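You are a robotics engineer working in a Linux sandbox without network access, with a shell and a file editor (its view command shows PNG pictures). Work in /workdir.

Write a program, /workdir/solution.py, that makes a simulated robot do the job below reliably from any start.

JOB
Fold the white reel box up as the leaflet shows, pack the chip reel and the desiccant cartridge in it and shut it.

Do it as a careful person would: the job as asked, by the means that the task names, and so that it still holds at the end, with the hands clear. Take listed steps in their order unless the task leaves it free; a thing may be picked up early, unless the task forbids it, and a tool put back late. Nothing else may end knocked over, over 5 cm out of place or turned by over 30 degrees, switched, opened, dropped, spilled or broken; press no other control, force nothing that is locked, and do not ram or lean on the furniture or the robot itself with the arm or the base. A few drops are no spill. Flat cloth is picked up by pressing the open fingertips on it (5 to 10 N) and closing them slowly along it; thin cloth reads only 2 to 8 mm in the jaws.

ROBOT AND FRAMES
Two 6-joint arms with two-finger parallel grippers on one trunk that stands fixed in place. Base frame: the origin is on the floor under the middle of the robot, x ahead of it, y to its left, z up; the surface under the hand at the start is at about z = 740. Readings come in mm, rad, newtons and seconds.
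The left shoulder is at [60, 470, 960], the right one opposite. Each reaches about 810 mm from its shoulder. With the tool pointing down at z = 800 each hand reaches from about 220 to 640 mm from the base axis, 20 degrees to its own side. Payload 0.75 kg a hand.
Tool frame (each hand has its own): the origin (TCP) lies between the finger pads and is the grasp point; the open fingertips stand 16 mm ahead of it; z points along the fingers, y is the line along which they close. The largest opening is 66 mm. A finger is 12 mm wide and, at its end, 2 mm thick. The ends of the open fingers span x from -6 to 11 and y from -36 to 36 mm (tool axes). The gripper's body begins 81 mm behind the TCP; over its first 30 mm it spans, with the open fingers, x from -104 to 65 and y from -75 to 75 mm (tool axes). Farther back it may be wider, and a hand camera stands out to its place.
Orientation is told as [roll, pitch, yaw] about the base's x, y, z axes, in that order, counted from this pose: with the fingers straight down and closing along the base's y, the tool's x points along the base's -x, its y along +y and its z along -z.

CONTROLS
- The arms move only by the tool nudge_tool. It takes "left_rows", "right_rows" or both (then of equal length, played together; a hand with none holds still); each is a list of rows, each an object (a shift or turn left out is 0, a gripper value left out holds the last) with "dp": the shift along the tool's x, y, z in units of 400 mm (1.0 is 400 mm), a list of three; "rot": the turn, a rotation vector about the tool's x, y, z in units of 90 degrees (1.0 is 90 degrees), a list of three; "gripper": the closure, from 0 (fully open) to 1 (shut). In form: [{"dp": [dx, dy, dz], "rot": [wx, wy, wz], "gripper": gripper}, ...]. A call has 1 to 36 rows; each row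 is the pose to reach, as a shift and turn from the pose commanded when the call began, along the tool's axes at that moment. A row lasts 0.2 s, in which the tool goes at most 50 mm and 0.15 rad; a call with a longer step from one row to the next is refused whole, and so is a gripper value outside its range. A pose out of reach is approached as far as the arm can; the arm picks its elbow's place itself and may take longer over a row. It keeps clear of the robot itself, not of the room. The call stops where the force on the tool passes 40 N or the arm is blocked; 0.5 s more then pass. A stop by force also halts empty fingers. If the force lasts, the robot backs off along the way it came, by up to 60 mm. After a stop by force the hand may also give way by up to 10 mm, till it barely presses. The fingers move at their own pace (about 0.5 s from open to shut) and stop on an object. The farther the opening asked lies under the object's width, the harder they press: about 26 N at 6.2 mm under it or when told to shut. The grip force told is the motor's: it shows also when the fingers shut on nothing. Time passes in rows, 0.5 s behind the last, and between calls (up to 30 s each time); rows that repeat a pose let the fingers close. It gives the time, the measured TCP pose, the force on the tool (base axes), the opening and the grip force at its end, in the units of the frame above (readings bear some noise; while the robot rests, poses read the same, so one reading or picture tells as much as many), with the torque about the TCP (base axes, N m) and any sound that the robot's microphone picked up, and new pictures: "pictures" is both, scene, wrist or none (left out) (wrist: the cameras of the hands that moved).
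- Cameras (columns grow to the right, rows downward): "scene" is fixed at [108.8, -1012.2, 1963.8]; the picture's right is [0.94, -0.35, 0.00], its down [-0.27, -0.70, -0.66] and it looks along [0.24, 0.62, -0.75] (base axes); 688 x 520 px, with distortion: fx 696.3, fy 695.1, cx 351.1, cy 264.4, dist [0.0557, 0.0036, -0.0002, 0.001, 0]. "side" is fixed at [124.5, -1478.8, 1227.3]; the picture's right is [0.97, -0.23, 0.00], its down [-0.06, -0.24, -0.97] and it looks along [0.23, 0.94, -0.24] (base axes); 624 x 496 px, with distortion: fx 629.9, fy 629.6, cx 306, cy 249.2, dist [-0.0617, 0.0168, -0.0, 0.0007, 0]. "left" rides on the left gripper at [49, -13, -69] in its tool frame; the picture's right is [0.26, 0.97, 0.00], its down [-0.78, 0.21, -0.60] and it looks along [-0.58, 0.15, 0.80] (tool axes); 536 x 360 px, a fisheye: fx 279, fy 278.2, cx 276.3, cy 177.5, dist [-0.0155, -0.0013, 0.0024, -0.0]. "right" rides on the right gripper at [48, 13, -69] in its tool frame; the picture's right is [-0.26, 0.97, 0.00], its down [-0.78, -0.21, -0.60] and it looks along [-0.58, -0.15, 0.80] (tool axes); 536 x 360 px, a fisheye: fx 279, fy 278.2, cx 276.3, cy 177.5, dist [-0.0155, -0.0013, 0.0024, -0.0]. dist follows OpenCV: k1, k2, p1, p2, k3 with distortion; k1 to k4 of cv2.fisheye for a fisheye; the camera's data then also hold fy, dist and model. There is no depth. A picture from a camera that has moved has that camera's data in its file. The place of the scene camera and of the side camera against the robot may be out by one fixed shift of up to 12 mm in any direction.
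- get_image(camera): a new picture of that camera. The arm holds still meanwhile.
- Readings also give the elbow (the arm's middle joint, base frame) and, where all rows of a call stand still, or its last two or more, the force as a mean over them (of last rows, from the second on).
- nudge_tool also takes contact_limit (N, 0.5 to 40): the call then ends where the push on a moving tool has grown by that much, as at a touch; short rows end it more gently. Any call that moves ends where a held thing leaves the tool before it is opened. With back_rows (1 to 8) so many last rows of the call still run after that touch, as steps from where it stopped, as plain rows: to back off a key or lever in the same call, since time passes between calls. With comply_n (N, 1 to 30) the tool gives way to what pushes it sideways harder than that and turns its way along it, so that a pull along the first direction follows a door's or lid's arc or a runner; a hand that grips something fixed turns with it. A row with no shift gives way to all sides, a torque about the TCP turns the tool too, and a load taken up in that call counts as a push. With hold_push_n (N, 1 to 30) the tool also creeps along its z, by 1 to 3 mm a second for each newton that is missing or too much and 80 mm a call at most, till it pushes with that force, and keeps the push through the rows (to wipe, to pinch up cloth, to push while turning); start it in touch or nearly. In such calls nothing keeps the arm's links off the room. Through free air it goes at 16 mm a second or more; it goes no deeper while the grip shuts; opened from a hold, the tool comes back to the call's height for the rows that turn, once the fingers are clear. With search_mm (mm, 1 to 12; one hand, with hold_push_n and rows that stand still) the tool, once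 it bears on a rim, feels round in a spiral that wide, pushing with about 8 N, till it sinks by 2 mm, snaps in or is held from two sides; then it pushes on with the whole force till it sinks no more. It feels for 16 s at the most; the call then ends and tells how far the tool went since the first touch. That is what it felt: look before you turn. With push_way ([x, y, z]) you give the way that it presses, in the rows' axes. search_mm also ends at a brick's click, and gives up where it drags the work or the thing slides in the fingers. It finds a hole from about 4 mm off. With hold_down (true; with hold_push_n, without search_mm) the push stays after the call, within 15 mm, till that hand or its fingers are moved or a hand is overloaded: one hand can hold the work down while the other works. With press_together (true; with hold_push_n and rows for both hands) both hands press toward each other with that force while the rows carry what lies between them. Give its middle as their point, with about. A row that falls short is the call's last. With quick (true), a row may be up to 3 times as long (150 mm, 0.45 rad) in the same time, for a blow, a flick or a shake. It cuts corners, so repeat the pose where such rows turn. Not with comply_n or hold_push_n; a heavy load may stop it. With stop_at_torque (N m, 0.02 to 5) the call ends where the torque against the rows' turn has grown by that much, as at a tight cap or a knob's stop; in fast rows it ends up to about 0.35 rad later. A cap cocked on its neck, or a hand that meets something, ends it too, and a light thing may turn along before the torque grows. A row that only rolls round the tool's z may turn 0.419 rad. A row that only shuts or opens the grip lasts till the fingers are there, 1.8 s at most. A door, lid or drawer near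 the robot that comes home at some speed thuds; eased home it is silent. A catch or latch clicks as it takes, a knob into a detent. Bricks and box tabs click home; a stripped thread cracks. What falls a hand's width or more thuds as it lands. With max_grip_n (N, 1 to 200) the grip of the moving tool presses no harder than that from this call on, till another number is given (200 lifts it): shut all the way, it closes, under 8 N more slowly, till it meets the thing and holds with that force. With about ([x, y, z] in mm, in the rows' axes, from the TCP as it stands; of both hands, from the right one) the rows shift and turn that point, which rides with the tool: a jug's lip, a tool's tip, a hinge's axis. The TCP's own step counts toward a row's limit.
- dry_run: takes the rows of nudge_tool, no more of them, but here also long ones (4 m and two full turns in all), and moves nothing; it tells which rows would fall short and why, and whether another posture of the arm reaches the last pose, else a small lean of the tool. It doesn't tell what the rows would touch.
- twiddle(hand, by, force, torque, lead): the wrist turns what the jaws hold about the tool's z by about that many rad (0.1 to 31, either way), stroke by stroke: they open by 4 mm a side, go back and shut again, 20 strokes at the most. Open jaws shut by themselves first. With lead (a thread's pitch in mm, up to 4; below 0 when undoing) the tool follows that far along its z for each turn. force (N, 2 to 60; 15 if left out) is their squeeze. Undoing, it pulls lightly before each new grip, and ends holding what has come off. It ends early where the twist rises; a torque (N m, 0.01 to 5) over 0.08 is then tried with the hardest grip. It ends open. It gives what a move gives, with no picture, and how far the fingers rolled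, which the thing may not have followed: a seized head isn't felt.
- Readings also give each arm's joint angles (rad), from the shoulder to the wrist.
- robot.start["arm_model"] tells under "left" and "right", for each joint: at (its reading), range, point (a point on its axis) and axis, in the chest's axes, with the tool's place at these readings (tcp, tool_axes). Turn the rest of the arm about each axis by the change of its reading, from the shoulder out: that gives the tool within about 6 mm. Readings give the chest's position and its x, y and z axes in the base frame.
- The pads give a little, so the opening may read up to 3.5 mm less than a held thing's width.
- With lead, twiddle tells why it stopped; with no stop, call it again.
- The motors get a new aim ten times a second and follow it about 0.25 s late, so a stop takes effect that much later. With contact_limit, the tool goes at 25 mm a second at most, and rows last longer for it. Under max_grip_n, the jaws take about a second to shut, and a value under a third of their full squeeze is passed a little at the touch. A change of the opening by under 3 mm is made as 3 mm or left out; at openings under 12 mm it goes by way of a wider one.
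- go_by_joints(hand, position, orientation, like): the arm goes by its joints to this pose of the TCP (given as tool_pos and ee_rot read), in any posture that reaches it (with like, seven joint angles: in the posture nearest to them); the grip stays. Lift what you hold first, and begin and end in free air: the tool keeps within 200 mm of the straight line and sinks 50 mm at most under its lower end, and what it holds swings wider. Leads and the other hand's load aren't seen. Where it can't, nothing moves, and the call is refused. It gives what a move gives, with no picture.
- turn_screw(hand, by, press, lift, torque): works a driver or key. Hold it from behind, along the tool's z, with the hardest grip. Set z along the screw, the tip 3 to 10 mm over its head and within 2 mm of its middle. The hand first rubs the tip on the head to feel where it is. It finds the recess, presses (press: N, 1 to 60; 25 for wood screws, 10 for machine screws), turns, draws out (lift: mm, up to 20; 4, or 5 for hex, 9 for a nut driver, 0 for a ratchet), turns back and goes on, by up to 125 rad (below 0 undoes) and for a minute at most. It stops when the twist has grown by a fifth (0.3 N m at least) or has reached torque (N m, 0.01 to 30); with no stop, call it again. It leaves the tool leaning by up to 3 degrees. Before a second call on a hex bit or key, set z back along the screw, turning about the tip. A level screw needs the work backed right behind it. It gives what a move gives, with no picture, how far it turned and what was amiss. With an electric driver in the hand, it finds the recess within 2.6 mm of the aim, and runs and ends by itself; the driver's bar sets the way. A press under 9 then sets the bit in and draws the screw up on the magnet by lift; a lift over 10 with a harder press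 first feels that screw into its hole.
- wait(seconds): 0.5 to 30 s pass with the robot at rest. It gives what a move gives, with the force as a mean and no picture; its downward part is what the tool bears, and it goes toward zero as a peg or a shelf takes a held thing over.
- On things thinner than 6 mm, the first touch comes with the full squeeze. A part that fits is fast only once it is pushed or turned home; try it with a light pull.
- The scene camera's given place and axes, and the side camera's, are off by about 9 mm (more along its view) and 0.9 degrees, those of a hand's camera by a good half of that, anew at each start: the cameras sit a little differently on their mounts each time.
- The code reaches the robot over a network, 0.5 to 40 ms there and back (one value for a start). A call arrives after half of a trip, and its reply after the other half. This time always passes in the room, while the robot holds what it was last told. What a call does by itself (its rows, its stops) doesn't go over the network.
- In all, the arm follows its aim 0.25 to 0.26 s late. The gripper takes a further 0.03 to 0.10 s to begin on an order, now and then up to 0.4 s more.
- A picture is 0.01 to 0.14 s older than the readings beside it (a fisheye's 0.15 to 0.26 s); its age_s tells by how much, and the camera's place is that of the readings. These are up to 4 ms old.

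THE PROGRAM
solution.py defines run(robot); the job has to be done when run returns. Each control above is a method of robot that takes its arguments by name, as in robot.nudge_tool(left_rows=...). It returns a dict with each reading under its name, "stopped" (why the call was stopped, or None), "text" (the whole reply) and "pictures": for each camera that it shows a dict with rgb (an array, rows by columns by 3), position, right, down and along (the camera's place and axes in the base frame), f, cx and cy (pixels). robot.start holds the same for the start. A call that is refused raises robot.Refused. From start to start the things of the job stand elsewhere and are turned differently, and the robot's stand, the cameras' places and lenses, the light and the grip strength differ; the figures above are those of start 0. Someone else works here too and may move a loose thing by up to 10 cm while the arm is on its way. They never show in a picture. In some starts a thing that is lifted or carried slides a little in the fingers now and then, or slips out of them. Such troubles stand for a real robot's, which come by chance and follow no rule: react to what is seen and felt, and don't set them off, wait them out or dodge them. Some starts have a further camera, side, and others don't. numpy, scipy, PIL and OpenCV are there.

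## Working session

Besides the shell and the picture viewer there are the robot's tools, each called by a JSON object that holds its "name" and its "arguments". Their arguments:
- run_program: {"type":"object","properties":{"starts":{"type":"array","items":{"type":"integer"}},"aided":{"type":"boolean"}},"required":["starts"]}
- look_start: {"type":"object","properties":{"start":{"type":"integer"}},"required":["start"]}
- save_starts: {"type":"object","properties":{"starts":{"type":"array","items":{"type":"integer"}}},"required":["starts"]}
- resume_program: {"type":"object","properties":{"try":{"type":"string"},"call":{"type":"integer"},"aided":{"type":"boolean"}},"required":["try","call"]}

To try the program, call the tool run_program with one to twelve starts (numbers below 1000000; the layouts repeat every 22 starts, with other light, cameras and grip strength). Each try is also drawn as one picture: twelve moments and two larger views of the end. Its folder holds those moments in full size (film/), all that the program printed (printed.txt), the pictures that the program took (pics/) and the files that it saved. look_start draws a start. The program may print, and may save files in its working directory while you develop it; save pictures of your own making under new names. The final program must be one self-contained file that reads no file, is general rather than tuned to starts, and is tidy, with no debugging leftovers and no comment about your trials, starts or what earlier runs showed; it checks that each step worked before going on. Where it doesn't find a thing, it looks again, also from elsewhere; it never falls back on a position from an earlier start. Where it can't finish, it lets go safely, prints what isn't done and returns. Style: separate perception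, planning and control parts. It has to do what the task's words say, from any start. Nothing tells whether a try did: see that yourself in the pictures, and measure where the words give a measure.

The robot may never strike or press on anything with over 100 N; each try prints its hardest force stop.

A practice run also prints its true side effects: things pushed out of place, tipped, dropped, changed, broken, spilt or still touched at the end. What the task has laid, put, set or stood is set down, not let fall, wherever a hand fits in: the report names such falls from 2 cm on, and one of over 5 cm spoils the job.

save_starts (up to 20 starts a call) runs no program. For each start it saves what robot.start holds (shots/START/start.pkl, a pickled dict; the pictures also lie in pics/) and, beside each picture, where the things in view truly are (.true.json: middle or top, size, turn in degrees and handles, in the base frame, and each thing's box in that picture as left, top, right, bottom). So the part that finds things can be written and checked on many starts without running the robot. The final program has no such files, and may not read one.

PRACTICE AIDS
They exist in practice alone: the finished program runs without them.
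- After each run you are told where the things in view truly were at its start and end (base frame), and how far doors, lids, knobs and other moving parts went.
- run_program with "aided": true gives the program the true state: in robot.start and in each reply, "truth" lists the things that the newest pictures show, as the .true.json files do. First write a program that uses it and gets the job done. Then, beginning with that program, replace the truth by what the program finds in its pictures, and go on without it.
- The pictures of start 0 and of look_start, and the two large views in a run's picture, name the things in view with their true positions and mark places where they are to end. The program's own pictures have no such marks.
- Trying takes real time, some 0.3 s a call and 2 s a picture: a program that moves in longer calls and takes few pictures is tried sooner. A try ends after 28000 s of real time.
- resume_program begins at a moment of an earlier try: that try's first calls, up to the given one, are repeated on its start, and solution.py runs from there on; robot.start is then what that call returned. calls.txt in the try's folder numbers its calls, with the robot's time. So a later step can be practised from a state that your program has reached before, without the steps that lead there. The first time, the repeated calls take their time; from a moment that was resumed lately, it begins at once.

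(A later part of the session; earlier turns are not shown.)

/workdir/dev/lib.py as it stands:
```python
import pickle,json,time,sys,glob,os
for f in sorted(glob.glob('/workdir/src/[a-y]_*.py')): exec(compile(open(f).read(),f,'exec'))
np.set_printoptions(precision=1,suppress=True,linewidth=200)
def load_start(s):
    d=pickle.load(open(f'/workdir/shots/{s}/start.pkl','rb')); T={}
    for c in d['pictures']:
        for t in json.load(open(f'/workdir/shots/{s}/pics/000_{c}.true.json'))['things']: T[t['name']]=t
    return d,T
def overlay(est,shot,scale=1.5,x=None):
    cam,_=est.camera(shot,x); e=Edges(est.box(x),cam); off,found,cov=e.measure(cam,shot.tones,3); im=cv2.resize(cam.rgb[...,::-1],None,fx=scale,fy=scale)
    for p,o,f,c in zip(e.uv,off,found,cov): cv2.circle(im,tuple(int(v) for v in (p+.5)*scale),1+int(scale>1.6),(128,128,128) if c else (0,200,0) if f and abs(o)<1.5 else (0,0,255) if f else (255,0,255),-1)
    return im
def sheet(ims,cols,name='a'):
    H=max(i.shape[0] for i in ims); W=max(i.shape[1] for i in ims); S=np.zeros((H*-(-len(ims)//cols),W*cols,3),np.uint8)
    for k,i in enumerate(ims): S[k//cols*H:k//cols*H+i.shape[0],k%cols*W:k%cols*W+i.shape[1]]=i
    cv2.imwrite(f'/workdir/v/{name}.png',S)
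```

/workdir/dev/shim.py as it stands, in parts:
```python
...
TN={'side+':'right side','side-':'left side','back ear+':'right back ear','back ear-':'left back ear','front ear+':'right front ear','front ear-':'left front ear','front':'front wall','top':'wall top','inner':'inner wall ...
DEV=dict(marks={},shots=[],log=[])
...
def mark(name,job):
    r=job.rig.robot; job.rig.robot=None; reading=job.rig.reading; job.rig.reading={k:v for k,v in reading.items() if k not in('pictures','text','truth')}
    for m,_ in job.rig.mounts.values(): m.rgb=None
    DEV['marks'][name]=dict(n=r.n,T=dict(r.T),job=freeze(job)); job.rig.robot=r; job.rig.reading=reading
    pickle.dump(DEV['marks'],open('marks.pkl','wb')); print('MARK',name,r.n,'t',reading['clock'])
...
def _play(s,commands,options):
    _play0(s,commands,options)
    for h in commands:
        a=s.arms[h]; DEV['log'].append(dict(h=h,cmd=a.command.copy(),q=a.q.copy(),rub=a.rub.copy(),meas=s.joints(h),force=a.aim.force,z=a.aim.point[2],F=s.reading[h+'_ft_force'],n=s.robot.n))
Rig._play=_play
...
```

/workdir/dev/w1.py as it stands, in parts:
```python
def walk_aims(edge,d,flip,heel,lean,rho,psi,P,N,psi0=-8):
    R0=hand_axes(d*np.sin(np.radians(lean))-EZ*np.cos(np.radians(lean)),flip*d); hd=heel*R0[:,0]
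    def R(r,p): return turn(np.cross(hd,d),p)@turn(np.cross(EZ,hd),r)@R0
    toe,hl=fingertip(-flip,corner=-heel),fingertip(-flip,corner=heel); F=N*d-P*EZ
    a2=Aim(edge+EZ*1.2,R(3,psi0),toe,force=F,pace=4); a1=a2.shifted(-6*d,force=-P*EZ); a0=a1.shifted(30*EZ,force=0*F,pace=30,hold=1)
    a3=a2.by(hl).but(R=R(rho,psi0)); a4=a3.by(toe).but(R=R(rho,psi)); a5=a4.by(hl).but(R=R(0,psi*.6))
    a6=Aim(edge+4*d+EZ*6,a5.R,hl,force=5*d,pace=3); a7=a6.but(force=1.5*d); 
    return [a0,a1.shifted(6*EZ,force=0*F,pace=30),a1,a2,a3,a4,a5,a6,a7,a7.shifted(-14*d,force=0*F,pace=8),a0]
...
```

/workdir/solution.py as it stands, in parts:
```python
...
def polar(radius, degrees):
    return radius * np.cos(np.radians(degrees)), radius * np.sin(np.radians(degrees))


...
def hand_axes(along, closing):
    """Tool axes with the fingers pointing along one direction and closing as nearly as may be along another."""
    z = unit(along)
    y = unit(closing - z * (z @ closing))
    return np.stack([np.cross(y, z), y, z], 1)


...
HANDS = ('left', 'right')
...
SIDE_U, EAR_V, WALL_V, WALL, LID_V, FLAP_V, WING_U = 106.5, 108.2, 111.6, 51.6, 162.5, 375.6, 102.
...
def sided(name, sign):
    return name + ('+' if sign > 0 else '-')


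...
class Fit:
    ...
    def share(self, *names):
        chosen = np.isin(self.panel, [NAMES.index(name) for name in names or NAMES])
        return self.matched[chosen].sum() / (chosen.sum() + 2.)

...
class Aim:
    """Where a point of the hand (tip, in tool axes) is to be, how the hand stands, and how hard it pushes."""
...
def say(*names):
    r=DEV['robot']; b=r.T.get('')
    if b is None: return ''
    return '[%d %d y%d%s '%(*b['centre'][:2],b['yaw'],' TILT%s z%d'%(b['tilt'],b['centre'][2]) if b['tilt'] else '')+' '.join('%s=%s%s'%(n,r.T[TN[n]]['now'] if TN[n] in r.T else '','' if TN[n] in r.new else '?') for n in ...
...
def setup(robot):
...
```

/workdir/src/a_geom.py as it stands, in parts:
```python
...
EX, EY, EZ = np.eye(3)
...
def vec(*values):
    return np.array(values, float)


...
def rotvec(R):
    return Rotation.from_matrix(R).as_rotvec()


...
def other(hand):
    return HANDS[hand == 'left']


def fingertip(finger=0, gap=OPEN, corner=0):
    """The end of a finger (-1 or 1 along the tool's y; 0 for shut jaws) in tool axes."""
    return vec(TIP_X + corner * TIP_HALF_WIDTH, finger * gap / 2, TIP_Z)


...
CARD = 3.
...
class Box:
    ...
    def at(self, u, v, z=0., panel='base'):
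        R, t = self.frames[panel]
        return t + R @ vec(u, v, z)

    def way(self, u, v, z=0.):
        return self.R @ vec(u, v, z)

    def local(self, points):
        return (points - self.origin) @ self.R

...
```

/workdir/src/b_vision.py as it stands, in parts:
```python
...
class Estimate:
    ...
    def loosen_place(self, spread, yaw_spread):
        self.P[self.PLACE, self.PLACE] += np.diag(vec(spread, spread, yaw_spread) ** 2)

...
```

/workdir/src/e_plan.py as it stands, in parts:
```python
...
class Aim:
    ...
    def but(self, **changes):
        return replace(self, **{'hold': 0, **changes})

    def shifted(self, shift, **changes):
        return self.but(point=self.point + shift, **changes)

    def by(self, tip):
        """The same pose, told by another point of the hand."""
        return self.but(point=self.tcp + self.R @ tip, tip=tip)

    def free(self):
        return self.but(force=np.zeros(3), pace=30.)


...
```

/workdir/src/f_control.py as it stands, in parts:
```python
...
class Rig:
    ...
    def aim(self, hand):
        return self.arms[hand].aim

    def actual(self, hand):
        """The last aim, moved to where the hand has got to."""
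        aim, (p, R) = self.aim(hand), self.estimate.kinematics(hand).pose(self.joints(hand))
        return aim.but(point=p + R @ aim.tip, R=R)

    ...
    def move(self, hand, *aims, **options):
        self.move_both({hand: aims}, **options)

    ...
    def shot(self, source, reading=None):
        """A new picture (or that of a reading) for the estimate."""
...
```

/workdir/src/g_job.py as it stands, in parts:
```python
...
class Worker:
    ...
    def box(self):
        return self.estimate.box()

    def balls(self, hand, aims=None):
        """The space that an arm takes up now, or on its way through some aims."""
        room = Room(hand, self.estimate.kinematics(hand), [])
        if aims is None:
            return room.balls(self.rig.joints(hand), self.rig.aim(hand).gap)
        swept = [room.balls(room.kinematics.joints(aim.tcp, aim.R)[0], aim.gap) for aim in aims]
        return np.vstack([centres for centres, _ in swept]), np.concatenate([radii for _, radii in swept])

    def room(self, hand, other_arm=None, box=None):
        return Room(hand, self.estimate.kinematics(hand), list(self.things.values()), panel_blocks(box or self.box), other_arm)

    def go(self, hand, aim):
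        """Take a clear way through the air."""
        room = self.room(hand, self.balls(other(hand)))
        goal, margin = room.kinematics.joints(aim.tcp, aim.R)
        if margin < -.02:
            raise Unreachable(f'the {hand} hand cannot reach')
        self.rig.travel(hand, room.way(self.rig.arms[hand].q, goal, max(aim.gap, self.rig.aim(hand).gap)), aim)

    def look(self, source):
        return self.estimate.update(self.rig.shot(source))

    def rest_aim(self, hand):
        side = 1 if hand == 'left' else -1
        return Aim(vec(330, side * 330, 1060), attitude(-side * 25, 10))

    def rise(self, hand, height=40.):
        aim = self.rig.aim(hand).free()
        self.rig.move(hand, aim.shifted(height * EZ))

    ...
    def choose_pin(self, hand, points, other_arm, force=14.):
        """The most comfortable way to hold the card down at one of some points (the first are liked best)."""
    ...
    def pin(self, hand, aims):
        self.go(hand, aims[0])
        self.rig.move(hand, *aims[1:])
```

{"name": "run_program", "arguments": {"starts": [12,15], "aided": true}}

```text
start 12: the program ran to its end; ended at 106 s after 72 calls; force stops 0; side effects: none; picture: runs/023_start12/film.png
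truly, at the start (base frame, mm): white reel box middle [364.0, 3.0, 741.0], turned 21.0 degrees; chip reel middle [539.0, -321.0, 835.0], turned 21.0 degrees; white reel box inside top [364.0, 5.0, 743.0], turned 21.0 degrees; desiccant cartridge middle [492.0, 321.0, 748.0], turned -155.0 degrees; white reel box back wall middle [316.0, 131.0, 741.0], turned to -0.0 degrees (shut 90.0, open 0.0); white reel box right back ear middle [439.0, 178.0, 741.0], turned to 0.0 degrees (shut 90.0, open 0.0); white reel box left back ear middle [193.0, 84.0, 741.0], turned to 0.0 degrees (shut 90.0, open 0.0); white reel box lid middle [269.0, 255.0, 741.0], turned to 0.0 degrees (shut 90.0, open 0.0); white reel box right side middle [488.0, 50.0, 741.0], turned to 0.0 degrees (shut 90.0, open 0.0); white reel box left side middle [241.0, -44.0, 741.0], turned to 0.0 degrees (shut 90.0, open 0.0); white reel box right lid wing middle [382.0, 301.0, 741.0], turned to 0.0 degrees (shut 90.0, open 0.0); white reel box left lid wing middle [153.0, 215.0, 741.0], turned to 0.0 degrees (shut 90.0, open 0.0); white reel box front wall middle [413.0, -125.0, 741.0], turned to -0.0 degrees (shut 90.0, open 0.0); white reel box lid flap middle [224.0, 374.0, 741.0], turned to 0.0 degrees (shut 90.0, open 0.0); white reel box right front ear middle [537.0, -79.0, 741.0], turned to -0.0 degrees (shut 90.0, open 0.0); white reel box wall top middle [423.0, -152.0, 741.0], turned to -0.0 degrees (shut 90.0, open 0.0)
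truly, at the end (base frame, mm): white reel box middle [364.0, 4.0, 742.0], turned 21.0 degrees; chip reel middle [539.0, -321.0, 835.0], turned 21.0 degrees; white reel box inside top [363.0, 5.0, 743.0], turned 21.0 degrees; desiccant cartridge middle [492.0, 321.0, 748.0], turned -155.0 degrees; white reel box right lid wing middle [380.0, 302.0, 742.0], turned to -0.0 degrees (shut 90.0, open 0.0); white reel box lid middle [267.0, 255.0, 742.0], turned to -0.0 degrees (shut 90.0, open 0.0); white reel box lid flap middle [222.0, 374.0, 741.0], turned to 0.0 degrees (shut 90.0, open 0.0); white reel box left front ear middle [290.0, -172.0, 742.0], turned to -0.0 degrees (shut 90.0, open 0.0); white reel box inner wall middle [433.0, -178.0, 742.0], turned to -0.0 degrees (shut 90.0, open 0.0); white reel box right back ear middle [438.0, 178.0, 742.0], turned to 0.1 degrees (shut 90.0, open 0.0); reel holder middle [538.0, -321.0, 761.0], turned -69.0 degrees; white reel box back wall middle [315.0, 132.0, 742.0], turned to 0.0 degrees (shut 90.0, open 0.0); white reel box wall top middle [423.0, -152.0, 742.0], turned to -0.0 degrees (shut 90.0, open 0.0); white reel box left lid wing middle [152.0, 214.0, 742.0], turned to -0.0 degrees (shut 90.0, open 0.0); white reel box front wall middle [413.0, -125.0, 742.0], turned to 0.0 degrees (shut 90.0, open 0.0); white reel box left back ear middle [192.0, 84.0, 742.0], turned to 0.0 degrees (shut 90.0, open 0.0)
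truly, parts that move: white reel box back wall turns from 90 (shut) to 0 (open) degrees: -0 at the start, -0 to -0 on the way, 0 at the end; white reel box right back ear turns from 90 (shut) to 0 (open) degrees: 0 at the start, 0 to 0.1 on the way, 0.1 at the end; white reel box left back ear turns from 90 (shut) to 0 (open) degrees: 0 at the start, 0 to 0 on the way, 0 at the end; white reel box lid turns from 90 (shut) to 0 (open) degrees: 0 at the start, 0 to 0 on the way, -0 at the end; white reel box right side turns from 90 (shut) to 0 (open) degrees: 0 at the start, 0 to 0.3 on the way, 0 at the end; white reel box left side turns from 90 (shut) to 0 (open) degrees: 0 at the start, 0 to 0 on the way, 0 at the end; white reel box right lid wing turns from 90 (shut) to 0 (open) degrees: 0 at the start, 0 to 0 on the way, -0 at the end; white reel box left lid wing turns from 90 (shut) to 0 (open) degrees: 0 at the start, 0 to 0 on the way, -0 at the end
l 0.91 l 0.87 left the left hand cannot reach
l 0.98 r 0.87 r 0.89 r None r 0.97 est [364.6   2.8] [20.9] [364 3 y21 ]
MARK cal 22 t 32.8
1 (np.float64(0.5596535445826356), 'left', 80, 1, -1)
pin err [-3.9 -3.2 -0. ]
side+ (20, 25, 12, 6, 10) 0.80 0.0(1,0) -0.0(2,1) 0.0(-1,1) 0.2(-1,0) -0.0(-2,-3) -0.0(12,-2) -0.0(1,-0) [364 3 y21 ]
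side+ (20, 25, 12, 3, 7) 0.78 0.0(1,0) -0.0(1,1) 0.0(-1,1) 0.1(-1,0) -0.0(-2,-3) -0.0(9,-2) -0.0(1,0) [364 3 y21 ]
side+ (20, 32, 15, 6, 10) 0.79 0.1(1,0) -0.0(2,1) 0.0(-2,1) 0.2(-2,0) -0.0(2,-2) -0.0(19,-2) -0.0(1,-2) [364 3 y21 ]
side+ (12, 25, 12, 6, 10) 0.80 0.0(1,-0) -0.0(2,0) -0.0(-1,0) 0.1(-1,-0) -0.0(-1,-2) -0.0(9,-2) -0.0(-1,-1) [364 4 y21 ]
side+ (20, 25, 12, 3, 10, -14) 0.81 0.3(1,0) 0.0(2,1) 0.0(-1,0) 0.1(-1,0) -0.0(12,-2) -0.0(12,-2) -0.0(1,-1) [364 4 y21 ]
-1 (-9,)

start 15: the program ran to its end; ended at 105 s after 72 calls; force stops 0; side effects: none; picture: runs/023_start15/film.png
truly, at the start (base frame, mm): white reel box middle [472.0, -77.0, 741.0], turned 16.0 degrees; chip reel middle [573.0, -429.0, 835.0], turned -14.0 degrees; white reel box inside top [471.0, -76.0, 743.0], turned 16.0 degrees; desiccant cartridge middle [469.0, 442.0, 748.0], turned -86.0 degrees; white reel box left front ear middle [382.0, -246.0, 741.0], turned to 0.0 degrees (shut 90.0, open 0.0); white reel box left side middle [345.0, -113.0, 741.0], turned to 0.0 degrees (shut 90.0, open 0.0); white reel box front wall middle [509.0, -209.0, 741.0], turned to -0.0 degrees (shut 90.0, open 0.0); white reel box wall top middle [517.0, -237.0, 741.0], turned to -0.0 degrees (shut 90.0, open 0.0); white reel box inner wall middle [525.0, -264.0, 741.0], turned to 0.0 degrees (shut 90.0, open 0.0); white reel box left lid wing middle [280.0, 152.0, 741.0], turned to 0.0 degrees (shut 90.0, open 0.0); white reel box left back ear middle [307.0, 18.0, 741.0], turned to 0.0 degrees (shut 90.0, open 0.0); white reel box lid middle [398.0, 182.0, 741.0], turned to 0.0 degrees (shut 90.0, open 0.0); white reel box back wall middle [434.0, 55.0, 741.0],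 turned to -0.0 degrees (shut 90.0, open 0.0); white reel box right front ear middle [636.0, -174.0, 741.0], turned to 0.0 degrees (shut 90.0, open 0.0); white reel box right side middle [599.0, -41.0, 741.0], turned to 0.0 degrees (shut 90.0, open 0.0); white reel box lid flap middle [363.0, 304.0, 741.0], turned to 0.0 degrees (shut 90.0, open 0.0)
truly, at the end (base frame, mm): white reel box middle [472.0, -77.0, 742.0], turned 16.0 degrees; chip reel middle [573.0, -429.0, 835.0], turned -14.0 degrees; white reel box inside top [472.0, -75.0, 743.0], turned 16.0 degrees; desiccant cartridge middle [469.0, 442.0, 748.0], turned -86.0 degrees; white reel box left front ear middle [383.0, -245.0, 742.0], turned to 0.0 degrees (shut 90.0, open 0.0); reel holder middle [572.0, -429.0, 761.0], turned -104.0 degrees; white reel box inner wall middle [526.0, -264.0, 742.0], turned to 0.0 degrees (shut 90.0, open 0.0); white reel box wall top middle [518.0, -237.0, 742.0], turned to 0.0 degrees (shut 90.0, open 0.0); white reel box front wall middle [510.0, -209.0, 742.0], turned to 0.0 degrees (shut 90.0, open 0.0); white reel box lid flap middle [363.0, 305.0, 741.0], turned to 0.0 degrees (shut 90.0, open 0.0); white reel box left side middle [345.0, -113.0, 742.0], turned to 0.0 degrees (shut 90.0, open 0.0); white reel box lid middle [398.0, 182.0, 741.0], turned to 0.0 degrees (shut 90.0, open 0.0); white reel box left lid wing middle [280.0, 152.0, 742.0], turned to 0.0 degrees (shut 90.0, open 0.0); white reel box right lid wing middle [515.0, 219.0, 742.0], turned to 0.0 degrees (shut 90.0, open 0.0); white reel box right front ear middle [637.0, -173.0, 742.0], turned to 0.0 degrees (shut 90.0, open 0.0); white reel box back wall middle [435.0, 55.0, 741.0], turned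 to -0.0 degrees (shut 90.0, open 0.0)
truly, parts that move: white reel box left front ear turns from 90 (shut) to 0 (open) degrees: 0 at the start, 0 to 0 on the way, 0 at the end; white reel box left side turns from 90 (shut) to 0 (open) degrees: 0 at the start, 0 to 0.1 on the way, 0 at the end; white reel box front wall turns from 90 (shut) to 0 (open) degrees: -0 at the start, -0 to -0 on the way, 0 at the end; white reel box wall top turns from 90 (shut) to 0 (open) degrees: -0 at the start, -0 to -0 on the way, 0 at the end; white reel box inner wall turns from 90 (shut) to 0 (open) degrees: 0 at the start, 0 to 0 on the way, 0 at the end; white reel box left lid wing turns from 90 (shut) to 0 (open) degrees: 0 at the start, 0 to 0 on the way, 0 at the end; white reel box left back ear turns from 90 (shut) to 0 (open) degrees: 0 at the start, 0 to 0 on the way, 0 at the end; white reel box lid turns from 90 (shut) to 0 (open) degrees: 0 at the start, 0 to 0 on the way, 0 at the end
left the left hand cannot reach
l 0.98 l 0.96 l 0.97 r 0.98 r 0.95 r 0.94 r 0.97 est [471.4 -76.9] [15.8] [472 -77 y16 ]
MARK cal 22 t 35.7
1 (-9,)
-1 (np.float64(0.5986050768407691), 'right', 80, -1, -1)
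pin err [-3.5  2.   0. ]
side- (25, 25, 12, 6, 10) 0.93 0.0(-2,1) -0.0(-0,0) -0.0(-3,-0) 0.1(-2,0) -0.0(12,1) -0.0(4,-0) -0.0(1,-1) [472 -77 y16 ]
side- (25, 25, 12, 3, 7) 0.90 -0.0(0,0) -0.0(0,0) -0.0(-3,0) 0.1(-2,0) -0.0(11,2) -0.0(5,1) -0.0(1,-2) [472 -77 y16 ]
side- (25, 32, 15, 6, 10) 0.92 0.0(-2,1) -0.0(-0,-0) -0.0(-3,-0) 0.1(-2,0) -0.0(10,1) -0.0(5,1) -0.0(-1,-2) [473 -77 y16 ]
side- (35, 25, 12, 6, 10) 0.92 -0.0(-7,28) 0.0(-7,28) 0.0(-7,25) 0.0(-2,31) 0.0(-8,37) 0.0(-13,38) 0.0(-13,39) [473 -77 y16 ]
side- (25, 25, 12, 3, 10, -14) 0.93 0.0(6,39) 0.0(8,42) 0.0(-8,24) 0.0(2,61) 0.0(-10,50) 0.0(-16,50) 0.0(-22,33) [473 -77 y16 ]
```

```bash
cd /workdir && cat > dev/w2.py <<'E'
def trial(robot,job):
    s,h,V,flip,heel=1,'left',80,1,-1; d=lambda:job.box.way(-s,0)
    A=walk_aims(job.box.at(s*158.1,V),d(),flip,heel,20,25,12,6,10)
    e2,pin=job.choose_pin(other(h),[job.box.at(u,V,CARD) for u in(-s*40,-s*80,0)],job.balls(h,A[::2])); job.pin(other(h),pin); mark('pin',job)
    def rep(tag):
        a=job.rig.actual(h); R=rotvec(a.R@job.rig.aim(h).R.T)
        print(tag,DEV['robot'].T[TN['side+']]['now'],'toe',job.box.local(a.by(fingertip(-flip,corner=-heel)).point)-[158.1,V,0],'heel',job.box.local(a.by(fingertip(-flip,corner=heel)).point)-[158.1,V,0],'F',vec(*job.rig.reading[h+'_ft_force'])@job.box.R)
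    for P,N,mode in((4,12,'roll'),(4,9,'lift'),(4,9,'lift0')):
        mk=lambda r: walk_aims(job.box.at(s*158.1,V),d(),flip,heel,20,r,12,P,N,0 if mode=='lift0' else -10)
        job.go(h,mk(25)[0]); job.estimate.loosen_place(1,.004); job.look(h); A=mk(25); job.rig.move(h,*A[1:3]); rep('down'); job.rig.move(h,A[3]); rep('push')
        if mode=='roll':
            job.rig.shot(h)
            for r in(7,11,15,20): job.rig.move(h,mk(r)[4]); rep(r)
            job.rig.shot(h)
        else:
            a=A[3].but(force=6*d()); job.rig.move(h,a); rep('unload')
            for z in(2,4,6,9): job.rig.move(h,a.shifted(z*EZ,pace=1)); rep(z)
        job.rig.move(h,job.rig.aim(h).free().shifted(-14*d()),A[0])
E
dev/mk "pre w1 w2" 023_start12 cal
```

```text
call 22
```

{"name": "resume_program", "arguments": {"try": "023_start12", "call": 22, "aided": true}}

```text
start 12: the program ran to its end; ended at 70 s after 33 calls; force stops 0; side effects: ship box is still touched; picture: runs/024_start12/film.png
truly, at the start (base frame, mm): white reel box middle [364.0, 3.0, 741.0], turned 21.0 degrees; chip reel middle [539.0, -321.0, 835.0], turned 21.0 degrees; white reel box inside top [364.0, 5.0, 743.0], turned 21.0 degrees; desiccant cartridge middle [492.0, 321.0, 748.0], turned -155.0 degrees; white reel box back wall middle [316.0, 131.0, 741.0], turned to -0.0 degrees (shut 90.0, open 0.0); white reel box right back ear middle [439.0, 178.0, 741.0], turned to 0.0 degrees (shut 90.0, open 0.0); white reel box left back ear middle [193.0, 84.0, 741.0], turned to 0.0 degrees (shut 90.0, open 0.0); white reel box lid middle [269.0, 255.0, 741.0], turned to 0.0 degrees (shut 90.0, open 0.0); white reel box right side middle [488.0, 50.0, 741.0], turned to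 0.0 degrees (shut 90.0, open 0.0); white reel box left side middle [241.0, -44.0, 741.0], turned to 0.0 degrees (shut 90.0, open 0.0); white reel box right lid wing middle [382.0, 301.0, 741.0], turned to 0.0 degrees (shut 90.0, open 0.0); white reel box left lid wing middle [153.0, 215.0, 741.0], turned to 0.0 degrees (shut 90.0, open 0.0); white reel box front wall middle [413.0, -125.0, 741.0], turned to -0.0 degrees (shut 90.0, open 0.0); white reel box lid flap middle [224.0, 374.0, 741.0], turned to 0.0 degrees (shut 90.0, open 0.0); white reel box right front ear middle [537.0, -79.0, 741.0], turned to -0.0 degrees (shut 90.0, open 0.0); white reel box wall top middle [423.0, -152.0, 741.0], turned to -0.0 degrees (shut 90.0, open 0.0)
truly, at the end (base frame, mm): white reel box middle [363.0, 4.0, 741.0], turned 21.0 degrees; chip reel middle [539.0, -321.0, 835.0], turned 21.0 degrees; white reel box inside top [363.0, 6.0, 743.0], turned 21.0 degrees; desiccant cartridge middle [492.0, 321.0, 748.0], turned -155.0 degrees; white reel box back wall middle [314.0, 132.0, 741.0], turned to 0.0 degrees (shut 90.0, open 0.0); white reel box right back ear middle [437.0, 179.0, 741.0], turned to 0.0 degrees (shut 90.0, open 0.0); white reel box right side middle [487.0, 52.0, 741.0], turned to -0.0 degrees (shut 90.0, open 0.0); white reel box left back ear middle [191.0, 84.0, 742.0], turned to 0.0 degrees (shut 90.0, open 0.0); white reel box left side middle [240.0, -44.0, 742.0], turned to 0.0 degrees (shut 90.0, open 0.0); white reel box right lid wing middle [379.0, 303.0, 742.0], turned to 0.0 degrees (shut 90.0, open 0.0); white reel box lid middle [266.0, 255.0, 742.0], turned to -0.0 degrees (shut 90.0, open 0.0); white reel box left lid wing middle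 [151.0, 214.0, 741.0], turned to -0.0 degrees (shut 90.0, open 0.0); white reel box front wall middle [413.0, -124.0, 742.0], turned to -0.0 degrees (shut 90.0, open 0.0); white reel box right front ear middle [536.0, -76.0, 742.0], turned to -0.0 degrees (shut 90.0, open 0.0); white reel box left front ear middle [290.0, -172.0, 742.0], turned to 0.0 degrees (shut 90.0, open 0.0); white reel box wall top middle [423.0, -151.0, 742.0], turned to -0.0 degrees (shut 90.0, open 0.0)
truly, parts that move: white reel box back wall turns from 90 (shut) to 0 (open) degrees: -0 at the start, -0 to -0 on the way, 0 at the end; white reel box right back ear turns from 90 (shut) to 0 (open) degrees: 0 at the start, 0 to 0 on the way, 0 at the end; white reel box left back ear turns from 90 (shut) to 0 (open) degrees: 0 at the start, 0 to 0 on the way, 0 at the end; white reel box lid turns from 90 (shut) to 0 (open) degrees: 0 at the start, 0 to 0 on the way, -0 at the end; white reel box right side turns from 90 (shut) to 0 (open) degrees: 0 at the start, 0 to 9 on the way, -0 at the end; white reel box left side turns from 90 (shut) to 0 (open) degrees: 0 at the start, 0 to 0 on the way, 0 at the end; white reel box right lid wing turns from 90 (shut) to 0 (open) degrees: 0 at the start, 0 to 0 on the way, 0 at the end; white reel box left lid wing turns from 90 (shut) to 0 (open) degrees: 0 at the start, 0 to 0 on the way, -0 at the end
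MARK pin 24 t 38.0
down 0.0 toe [7.7 1.3 1.5] heel [ 9.4 11.5  1. ] F [-1.1  3.9  8.4]
push 0.7 toe [-1.1  2.3  2.3] heel [ 0.5 12.6  1.7] F [ 23.3 -17.3  -5.1]
7 1.0 toe [-1.5  3.6  2.7] heel [ 0.  13.8  1.4] F [ 22.1 -15.8  -4. ]
11 2.1 toe [-1.7  3.9  3.5] heel [-0.1 14.   1.6] F [ 22.5 -16.2  -4.6]
15 1.9 toe [-1.8  7.   3.8] heel [-0.3 17.   1.3] F [ 19.9 -10.7  -2.2]
20 1.2 toe [-2.1  9.   4.8] heel [-0.6 18.7  1.4] F [19.6 -9.8 -2.3]
down 0.6 toe [4.2 0.3 1.3] heel [ 6.  10.5  0.8] F [ 2.9 -2.3 12.7]
push 0.7 toe [-1.1  0.8  1.6] heel [ 0.6 11.   1. ] F [ 20.9 -18.2  -5.2]
unload 1.3 toe [-1.2  0.9  2.1] heel [ 0.5 11.1  1.5] F [ 17.3 -14.8  -5.1]
2 4.0 toe [-1.3  2.   4.8] heel [ 0.4 12.3  4.3] F [ 8.3 -2.7 -4.6]
4 1.0 toe [-23.3  -6.8   5.8] heel [-21.2   3.4   5.3] F [  7.6 -12.9  -5.6]
6 1.0 toe [-24.4  -5.3   5.7] heel [-22.3   4.9   5.2] F [ 4.1 -6.4 -4.6]
9 1.0 toe [-24.5  -5.5   7.7] heel [-22.3   4.6   7.2] F [  6.4 -10.7  -6.2]
down 1.0 toe [5.6 3.4 1.2] heel [ 5.6 13.8  0.8] F [-1.2  3.6 13. ]
push 1.6 toe [-0.6  3.6  1.6] heel [-0.7 14.   1.1] F [16.6 -9.7 -4.9]
unload 1.7 toe [-0.7  3.5  1.7] heel [-0.7 13.8  1.2] F [10.4 -6.1 -5.4]
2 2.0 toe [-0.7  3.5  1.9] heel [-0.7 13.8  1.4] F [ 15.  -12.6  -8.3]
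4 4.6 toe [-0.9  3.9  4. ] heel [-0.9 14.3  3.5] F [11.9 -8.6 -6.9]
6 6.0 toe [-0.9  3.8  5.3] heel [-0.9 14.2  4.7] F [13.4 -8.8 -8.8]
9 9.0 toe [-1.3  3.9  8. ] heel [-1.3 14.3  7.5] F [ 15.2 -12.6  -9.6]
```

```bash
cd /workdir
cat >> src/g_job.py <<'E'
    def choose(self, options, pin_points, force=14.):
        """The best of some (hand, maker of aims, liking) together with a pin for the other hand."""
        rated = []
        for hand, make, liking in options:
            aims = make(self.box)
            rated.append((min(self.room(hand).ease(aims), 1) + liking, hand, make, aims))
        best = (-np.inf, None, None, None)
        for ease, hand, make, aims in sorted(rated, key=lambda r: -r[0])[:5]:
            if ease > max(best[0], -.5):
                pin_ease, pin = self.choose_pin(other(hand), pin_points(make), self.balls(hand, aims[::2]), force)
                if min(ease, pin_ease + .2) > best[0]:
                    best = min(ease, pin_ease + .2), hand, make, pin
        return best


E
python3 - <<'E'
s=open('/workdir/src/g_job.py').read()
s=s.replace("        self.rig.move(hand, *aims[1:])\n\n\n    def choose(","        self.rig.move(hand, *aims[1:])\n\n    def choose(")
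open('/workdir/src/g_job.py','w').write(s)
E
cat > dev/w3.py <<'E'
from functools import partial
def lift_aims(box,s,V,flip,lean,N=6.5,top=33):
    d=box.way(-s,0); R=hand_axes(d*np.sin(np.radians(lean))-EZ*np.cos(np.radians(lean)),flip*d); edge=box.at(s*158.1,V,1); hinge=box.at(-s*SIDE_U,V,1)
    a=Aim(edge,R,fingertip(-flip),pace=4); out=[a.shifted(-5*d+30*EZ,pace=30,hold=1),a.shifted(-5*d+6*EZ,pace=30),a.shifted(-5*d,force=-3*EZ),a.but(force=(N+2.5)*d-3*EZ),a.but(force=N*d,hold=1)]
    def at(phi,pace):
        c,sn=polar(1,phi); r=-d*c+EZ*sn; t=d*sn+EZ*c
        return a.but(point=hinge+r*(264.6-phi/25),force=-N*r+t*min(1,.4+phi/30),pace=pace)
    up=[at(1,1.5),at(3,3)]+[at(p,8) for p in np.linspace(3,top,7)[1:]]
    return out+up+[u.but(pace=14) for u in up[-2:0:-1]]+[at(1,8),a.shifted(-10*d+5*EZ),out[0]]
def trial(robot,job):
    job=job or setup(robot); T=robot.T
    for s in(-1,1):
        opts=[(h,partial(lift_aims,s=s,V=V,flip=f,lean=L),0) for h in HANDS for V in(-80,-40,0,40,80) for f in(1,-1) for L in(12,)]
        e,h,make,pin=job.choose(opts,lambda m:[job.box.at(-s*137,np.clip(m.keywords['V']+dv,-65,65),CARD) for dv in(0,)]); print(s,e,h,make and make.keywords)
        if e<0: continue
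        job.pin(other(h),pin); n=sided('side',-s); m=sided('side',s)
        for k in range(3):
            job.go(h,make(job.box)[0]); job.estimate.loosen_place(1.5,.01); f=job.look(h); A=make(job.box,N=(6.5,5,8)[k]); out=[]
            for seg in(A[1:5],A[5:7],A[7:9],A[9:11],A[11:13]):
                job.rig.move(h,*seg); e=job.box.local(job.rig.actual(h).point)-job.box.local(seg[-1].point); out.append('%s/%s/%s(%.0f,%.0f,%.0f)'%(T['']['tilt'],T[TN[n]]['now'],T[TN[m]]['now'],*e))
            job.rig.move(h,*A[13:]); print(f and '%.2f'%f.share(),' '.join(out),say(n,m))
        job.rise(other(h)); job.rig.shot('scene'); print(say(n,m)); job.go(h,job.rest_aim(h)); job.go(other(h),job.rest_aim(other(h))); break
E
dev/mk "pre w3"; for s in 12 21 19 9 17 4 11 15; do python3 dev/fake.py $s | grep "^-\?1 " | cut -c1-200; done
```

```text
-1 0.15312920055421944 right {'s': -1, 'V': -80, 'flip': 1, 'lean': 12}
-1 0.09746512337931565 left {'s': -1, 'V': 0, 'flip': -1, 'lean': 12}
-1 0.15281218711245786 right {'s': -1, 'V': 0, 'flip': 1, 'lean': 12}
-1 -0.9301671922586288 right {'s': -1, 'V': 0, 'flip': 1, 'lean': 12}
1 -inf None None
-1 0.4658028924692574 left {'s': -1, 'V': 0, 'flip': -1, 'lean': 12}
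-1 -inf None None
1 0.34194182887800356 right {'s': 1, 'V': -40, 'flip': -1, 'lean': 12}
-1 -0.24667171573988628 right {'s': -1, 'V': -80, 'flip': -1, 'lean': 12}
1 -inf None None
-1 -0.12576022349286492 right {'s': -1, 'V': 80, 'flip': 1, 'lean': 12}
1 -inf None None
```

{"name": "run_program", "arguments": {"starts": [17,4], "aided": true}}

```text
start 17: the program ran to its end; ended at 96 s after 52 calls; force stops 0; side effects: none; picture: runs/025_start17/film.png
truly, at the start (base frame, mm): white reel box middle [413.0, 61.0, 741.0], turned -21.0 degrees; chip reel middle [626.0, -257.0, 835.0], turned 32.0 degrees; white reel box inside top [414.0, 63.0, 743.0], turned -21.0 degrees; desiccant cartridge middle [373.0, 518.0, 748.0], turned 145.0 degrees; white reel box left back ear middle [339.0, 236.0, 741.0], turned to 0.0 degrees (shut 90.0, open 0.0); white reel box back wall middle [462.0, 189.0, 741.0], turned to -0.0 degrees (shut 90.0, open 0.0); white reel box left side middle [290.0, 108.0, 741.0], turned to 0.0 degrees (shut 90.0, open 0.0); white reel box left lid wing middle [396.0, 360.0, 741.0], turned to 0.0 degrees (shut 90.0, open 0.0); white reel box lid middle [509.0, 312.0, 741.0], turned to 0.0 degrees (shut 90.0, open 0.0); white reel box right back ear middle [585.0, 142.0, 741.0], turned to 0.0 degrees (shut 90.0, open 0.0); white reel box right side middle [537.0, 14.0, 741.0], turned to 0.0 degrees (shut 90.0, open 0.0); white reel box left front ear middle [241.0, -20.0, 741.0], turned to -0.0 degrees (shut 90.0, open 0.0); white reel box right lid wing middle [625.0, 272.0, 741.0], turned to 0.0 degrees (shut 90.0, open 0.0); white reel box front wall middle [364.0, -67.0, 741.0], turned to -0.0 degrees (shut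 90.0, open 0.0); white reel box lid flap middle [555.0, 432.0, 741.0], turned to 0.0 degrees (shut 90.0, open 0.0); white reel box wall top middle [354.0, -94.0, 741.0], turned to -0.0 degrees (shut 90.0, open 0.0)
truly, at the end (base frame, mm): white reel box middle [413.0, 56.0, 742.0], turned -20.0 degrees; chip reel middle [626.0, -257.0, 835.0], turned 32.0 degrees; white reel box inside top [413.0, 58.0, 743.0], turned -20.0 degrees; desiccant cartridge middle [373.0, 518.0, 748.0], turned 145.0 degrees; white reel box left lid wing middle [392.0, 354.0, 742.0], turned to -0.0 degrees (shut 90.0, open 0.0); white reel box left back ear middle [336.0, 230.0, 742.0], turned to -0.0 degrees (shut 90.0, open 0.0); white reel box lid middle [506.0, 309.0, 742.0], turned to -0.0 degrees (shut 90.0, open 0.0); white reel box back wall middle [460.0, 185.0, 742.0], turned to 0.0 degrees (shut 90.0, open 0.0); white reel box inner wall middle [345.0, -127.0, 743.0], turned to -0.0 degrees (shut 90.0, open 0.0); white reel box wall top middle [355.0, -100.0, 742.0], turned to -0.0 degrees (shut 90.0, open 0.0); white reel box left side middle [289.0, 102.0, 742.0], turned to 1.3 degrees (shut 90.0, open 0.0); white reel box lid flap middle [550.0, 428.0, 742.0], turned to 0.0 degrees (shut 90.0, open 0.0); white reel box front wall middle [365.0, -73.0, 742.0], turned to 0.8 degrees (shut 90.0, open 0.0); white reel box right front ear middle [489.0, -119.0, 746.0], turned to 0.0 degrees (shut 90.0, open 0.0); white reel box right lid wing middle [622.0, 270.0, 742.0], turned to 1.4 degrees (shut 90.0, open 0.0); reel holder middle [624.0, -258.0, 761.0], turned -58.0 degrees
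truly, parts that move: white reel box left back ear turns from 90 (shut) to 0 (open) degrees: 0 at the start, 0 to 0 on the way, -0 at the end; white reel box back wall turns from 90 (shut) to 0 (open) degrees: -0 at the start, -0 to 9.9 on the way, 0 at the end; white reel box left side turns from 90 (shut) to 0 (open) degrees: 0 at the start, 0 to 6.1 on the way, 1.3 at the end; white reel box left lid wing turns from 90 (shut) to 0 (open) degrees: 0 at the start, 0 to 0 on the way, -0 at the end; white reel box lid turns from 90 (shut) to 0 (open) degrees: 0 at the start, 0 to 0 on the way, -0 at the end; white reel box right back ear turns from 90 (shut) to 0 (open) degrees: 0 at the start, 0 to 0.5 on the way, 0.5 at the end; white reel box right side turns from 90 (shut) to 0 (open) degrees: 0 at the start, 0 to 31.9 on the way, 10.3 at the end; white reel box left front ear turns from 90 (shut) to 0 (open) degrees: -0 at the start, -0.1 to -0 on the way, -0.1 at the end
l 0.94 l 0.96 l 0.96 l 0.97 r 0.93 r 0.92 r 0.84 r 0.97 est [412.7  60.7] [-20.7] [413 61 y-21 ]
MARK cal 24 t 37.5
-1 0.4704908468885887 left {'s': -1, 'V': 0, 'flip': -1, 'lean': 12}
0.95 0/0.0/-0.0(2,-1,0) 2/2.4/1.3(1,-1,-1) 11/11.2/4.3(1,-1,-4) 21/20.9/5.0(-0,-2,-4) 31/30.5/6.1(-1,-3,-3) [414 60 y-21 side+=8.5 side-=1.3]
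0.89 0/8.5/1.1(1,0,0) 3/8.5/1.1(2,-3,-1) 13/12.8/1.1(2,-3,-0) 22/21.8/2.3(0,-2,-4) 32/31.9/4.4(1,-2,-1) [415 58 y-20 side+=9.5 side-=1.3]
0.90 0/9.5/1.0(2,1,-0) 2/9.5/1.0(2,-0,-3) 12/12.4/1.0(1,-1,-3) 22/22.3/2.2(1,-1,-2) 32/31.7/5.4(1,-2,-2) [415 57 y-20 side+=10.3 side-=1.3]
[413 56 y-20 side+=10.3 side-=1.3]

start 4: the program ran to its end; ended at 108 s after 52 calls; force stops 0; side effects: none; picture: runs/025_start4/film.png
truly, at the start (base frame, mm): white reel box middle [366.0, -94.0, 741.0], turned -5.0 degrees; chip reel middle [580.0, -347.0, 835.0], turned 1.0 degrees; white reel box inside top [367.0, -92.0, 743.0], turned -5.0 degrees; desiccant cartridge middle [557.0, 426.0, 748.0], turned -124.0 degrees; white reel box lid middle [390.0, 174.0, 741.0], turned to 0.0 degrees (shut 90.0, open 0.0); white reel box back wall middle [378.0, 43.0, 741.0], turned to -0.0 degrees (shut 90.0, open 0.0); white reel box right lid wing middle [512.0, 167.0, 741.0], turned to 0.0 degrees (shut 90.0, open 0.0); white reel box left lid wing middle [268.0, 188.0, 741.0], turned to 0.0 degrees (shut 90.0, open 0.0); white reel box lid flap middle [401.0, 301.0, 741.0], turned to 0.0 degrees (shut 90.0, open 0.0); white reel box right back ear middle [510.0, 31.0, 741.0], turned to 0.0 degrees (shut 90.0, open 0.0); white reel box left back ear middle [247.0, 54.0, 741.0], turned to 0.0 degrees (shut 90.0, open 0.0); white reel box right side middle [498.0, -105.0, 741.0], turned to 0.0 degrees (shut 90.0, open 0.0); white reel box left side middle [235.0, -83.0, 741.0], turned to 0.0 degrees (shut 90.0, open 0.0); box leaflet middle [707.0, 17.0, 873.0], turned -90.0 degrees; white reel box front wall middle [355.0, -231.0, 741.0], turned to -0.0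 degrees (shut 90.0, open 0.0)
truly, at the end (base frame, mm): white reel box middle [367.0, -97.0, 742.0], turned -7.0 degrees; chip reel middle [580.0, -347.0, 835.0], turned 1.0 degrees; white reel box inside top [367.0, -95.0, 743.0], turned -7.0 degrees; desiccant cartridge middle [557.0, 426.0, 748.0], turned -124.0 degrees; white reel box inner wall middle [343.0, -290.0, 743.0], turned to -0.0 degrees (shut 90.0, open 0.0); white reel box wall top middle [346.0, -262.0, 742.0], turned to -0.0 degrees (shut 90.0, open 0.0); white reel box front wall middle [350.0, -233.0, 742.0], turned to 0.8 degrees (shut 90.0, open 0.0); white reel box lid flap middle [416.0, 297.0, 741.0], turned to -0.0 degrees (shut 90.0, open 0.0); white reel box left front ear middle [219.0, -217.0, 746.0], turned to 0.1 degrees (shut 90.0, open 0.0); white reel box left lid wing middle [279.0, 189.0, 742.0], turned to 1.4 degrees (shut 90.0, open 0.0); white reel box right front ear middle [481.0, -250.0, 742.0], turned to -0.0 degrees (shut 90.0, open 0.0); white reel box lid middle [400.0, 170.0, 741.0], turned to 0.0 degrees (shut 90.0, open 0.0); reel holder middle [579.0, -347.0, 761.0], turned -89.0 degrees; white reel box left side middle [236.0, -81.0, 746.0], turned to 10.4 degrees (shut 90.0, open 0.0); white reel box right lid wing middle [522.0, 158.0, 741.0], turned to -0.0 degrees (shut 90.0, open 0.0); white reel box right side middle [498.0, -114.0, 742.0], turned to 1.1 degrees (shut 90.0, open 0.0)
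truly, parts that move: white reel box lid turns from 90 (shut) to 0 (open) degrees: 0 at the start, 0 to 0 on the way, 0 at the end; white reel box back wall turns from 90 (shut) to 0 (open) degrees: -0 at the start, -0 to 10.5 on the way, -0 at the end; white reel box right lid wing turns from 90 (shut) to 0 (open) degrees: 0 at the start, 0 to 0 on the way, -0 at the end; white reel box left lid wing turns from 90 (shut) to 0 (open) degrees: 0 at the start, 0 to 3.2 on the way, 1.4 at the end; white reel box lid flap turns from 90 (shut) to 0 (open) degrees: 0 at the start, 0 to 0 on the way, -0 at the end; white reel box right back ear turns from 90 (shut) to 0 (open) degrees: 0 at the start, 0 to 0 on the way, -0 at the end; white reel box left back ear turns from 90 (shut) to 0 (open) degrees: 0 at the start, 0 to 0.1 on the way, 0.1 at the end; white reel box right side turns from 90 (shut) to 0 (open) degrees: 0 at the start, 0 to 9.2 on the way, 1.1 at the end
l 0.92 l 0.83 l 0.87 l 0.97 r 0.96 r 0.98 r 0.88 right the right hand cannot reach
est [365.9 -94.1] [-5.] [366 -94 y-5 ]
MARK cal 24 t 46.3
-1 -inf None None
1 0.32425948313277037 right {'s': 1, 'V': -40, 'flip': -1, 'lean': 12}
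0.89 0/0.3/0.0(-2,-1,1) 3/3.2/0.4(-2,-2,1) 13/12.5/3.5(-1,-2,1) 22/22.1/4.7(-1,-3,1) 32/31.6/5.4(-0,-5,0) [367 -97 y-6 TILT2 z745 side-=3.5 side+=1.0]
0.56 3/3.5/1.0(-2,-1,2) 5/5.4/1.0(-2,-2,1) 15/15.0/1.0(-3,-1,-0) 25/24.7/2.6(-4,-2,-1) 33/33.0/6.7(-3,-4,-5) [368 -98 y-6 TILT3 z746 side-=5.1 side+=1.2]
None 3/5.0/1.1(-3,-2,1) 6/6.1/1.1(-4,-2,2) 16/15.6/1.1(-6,-2,-0) 25/25.2/2.6(-7,-2,-1) 33/33.3/9.2(-8,-3,-5) [367 -100 y-7 TILT4 z748 side-=5.9 side+=1.2]
[367 -97 y-7 side-=10.4 side+=1.1]
```

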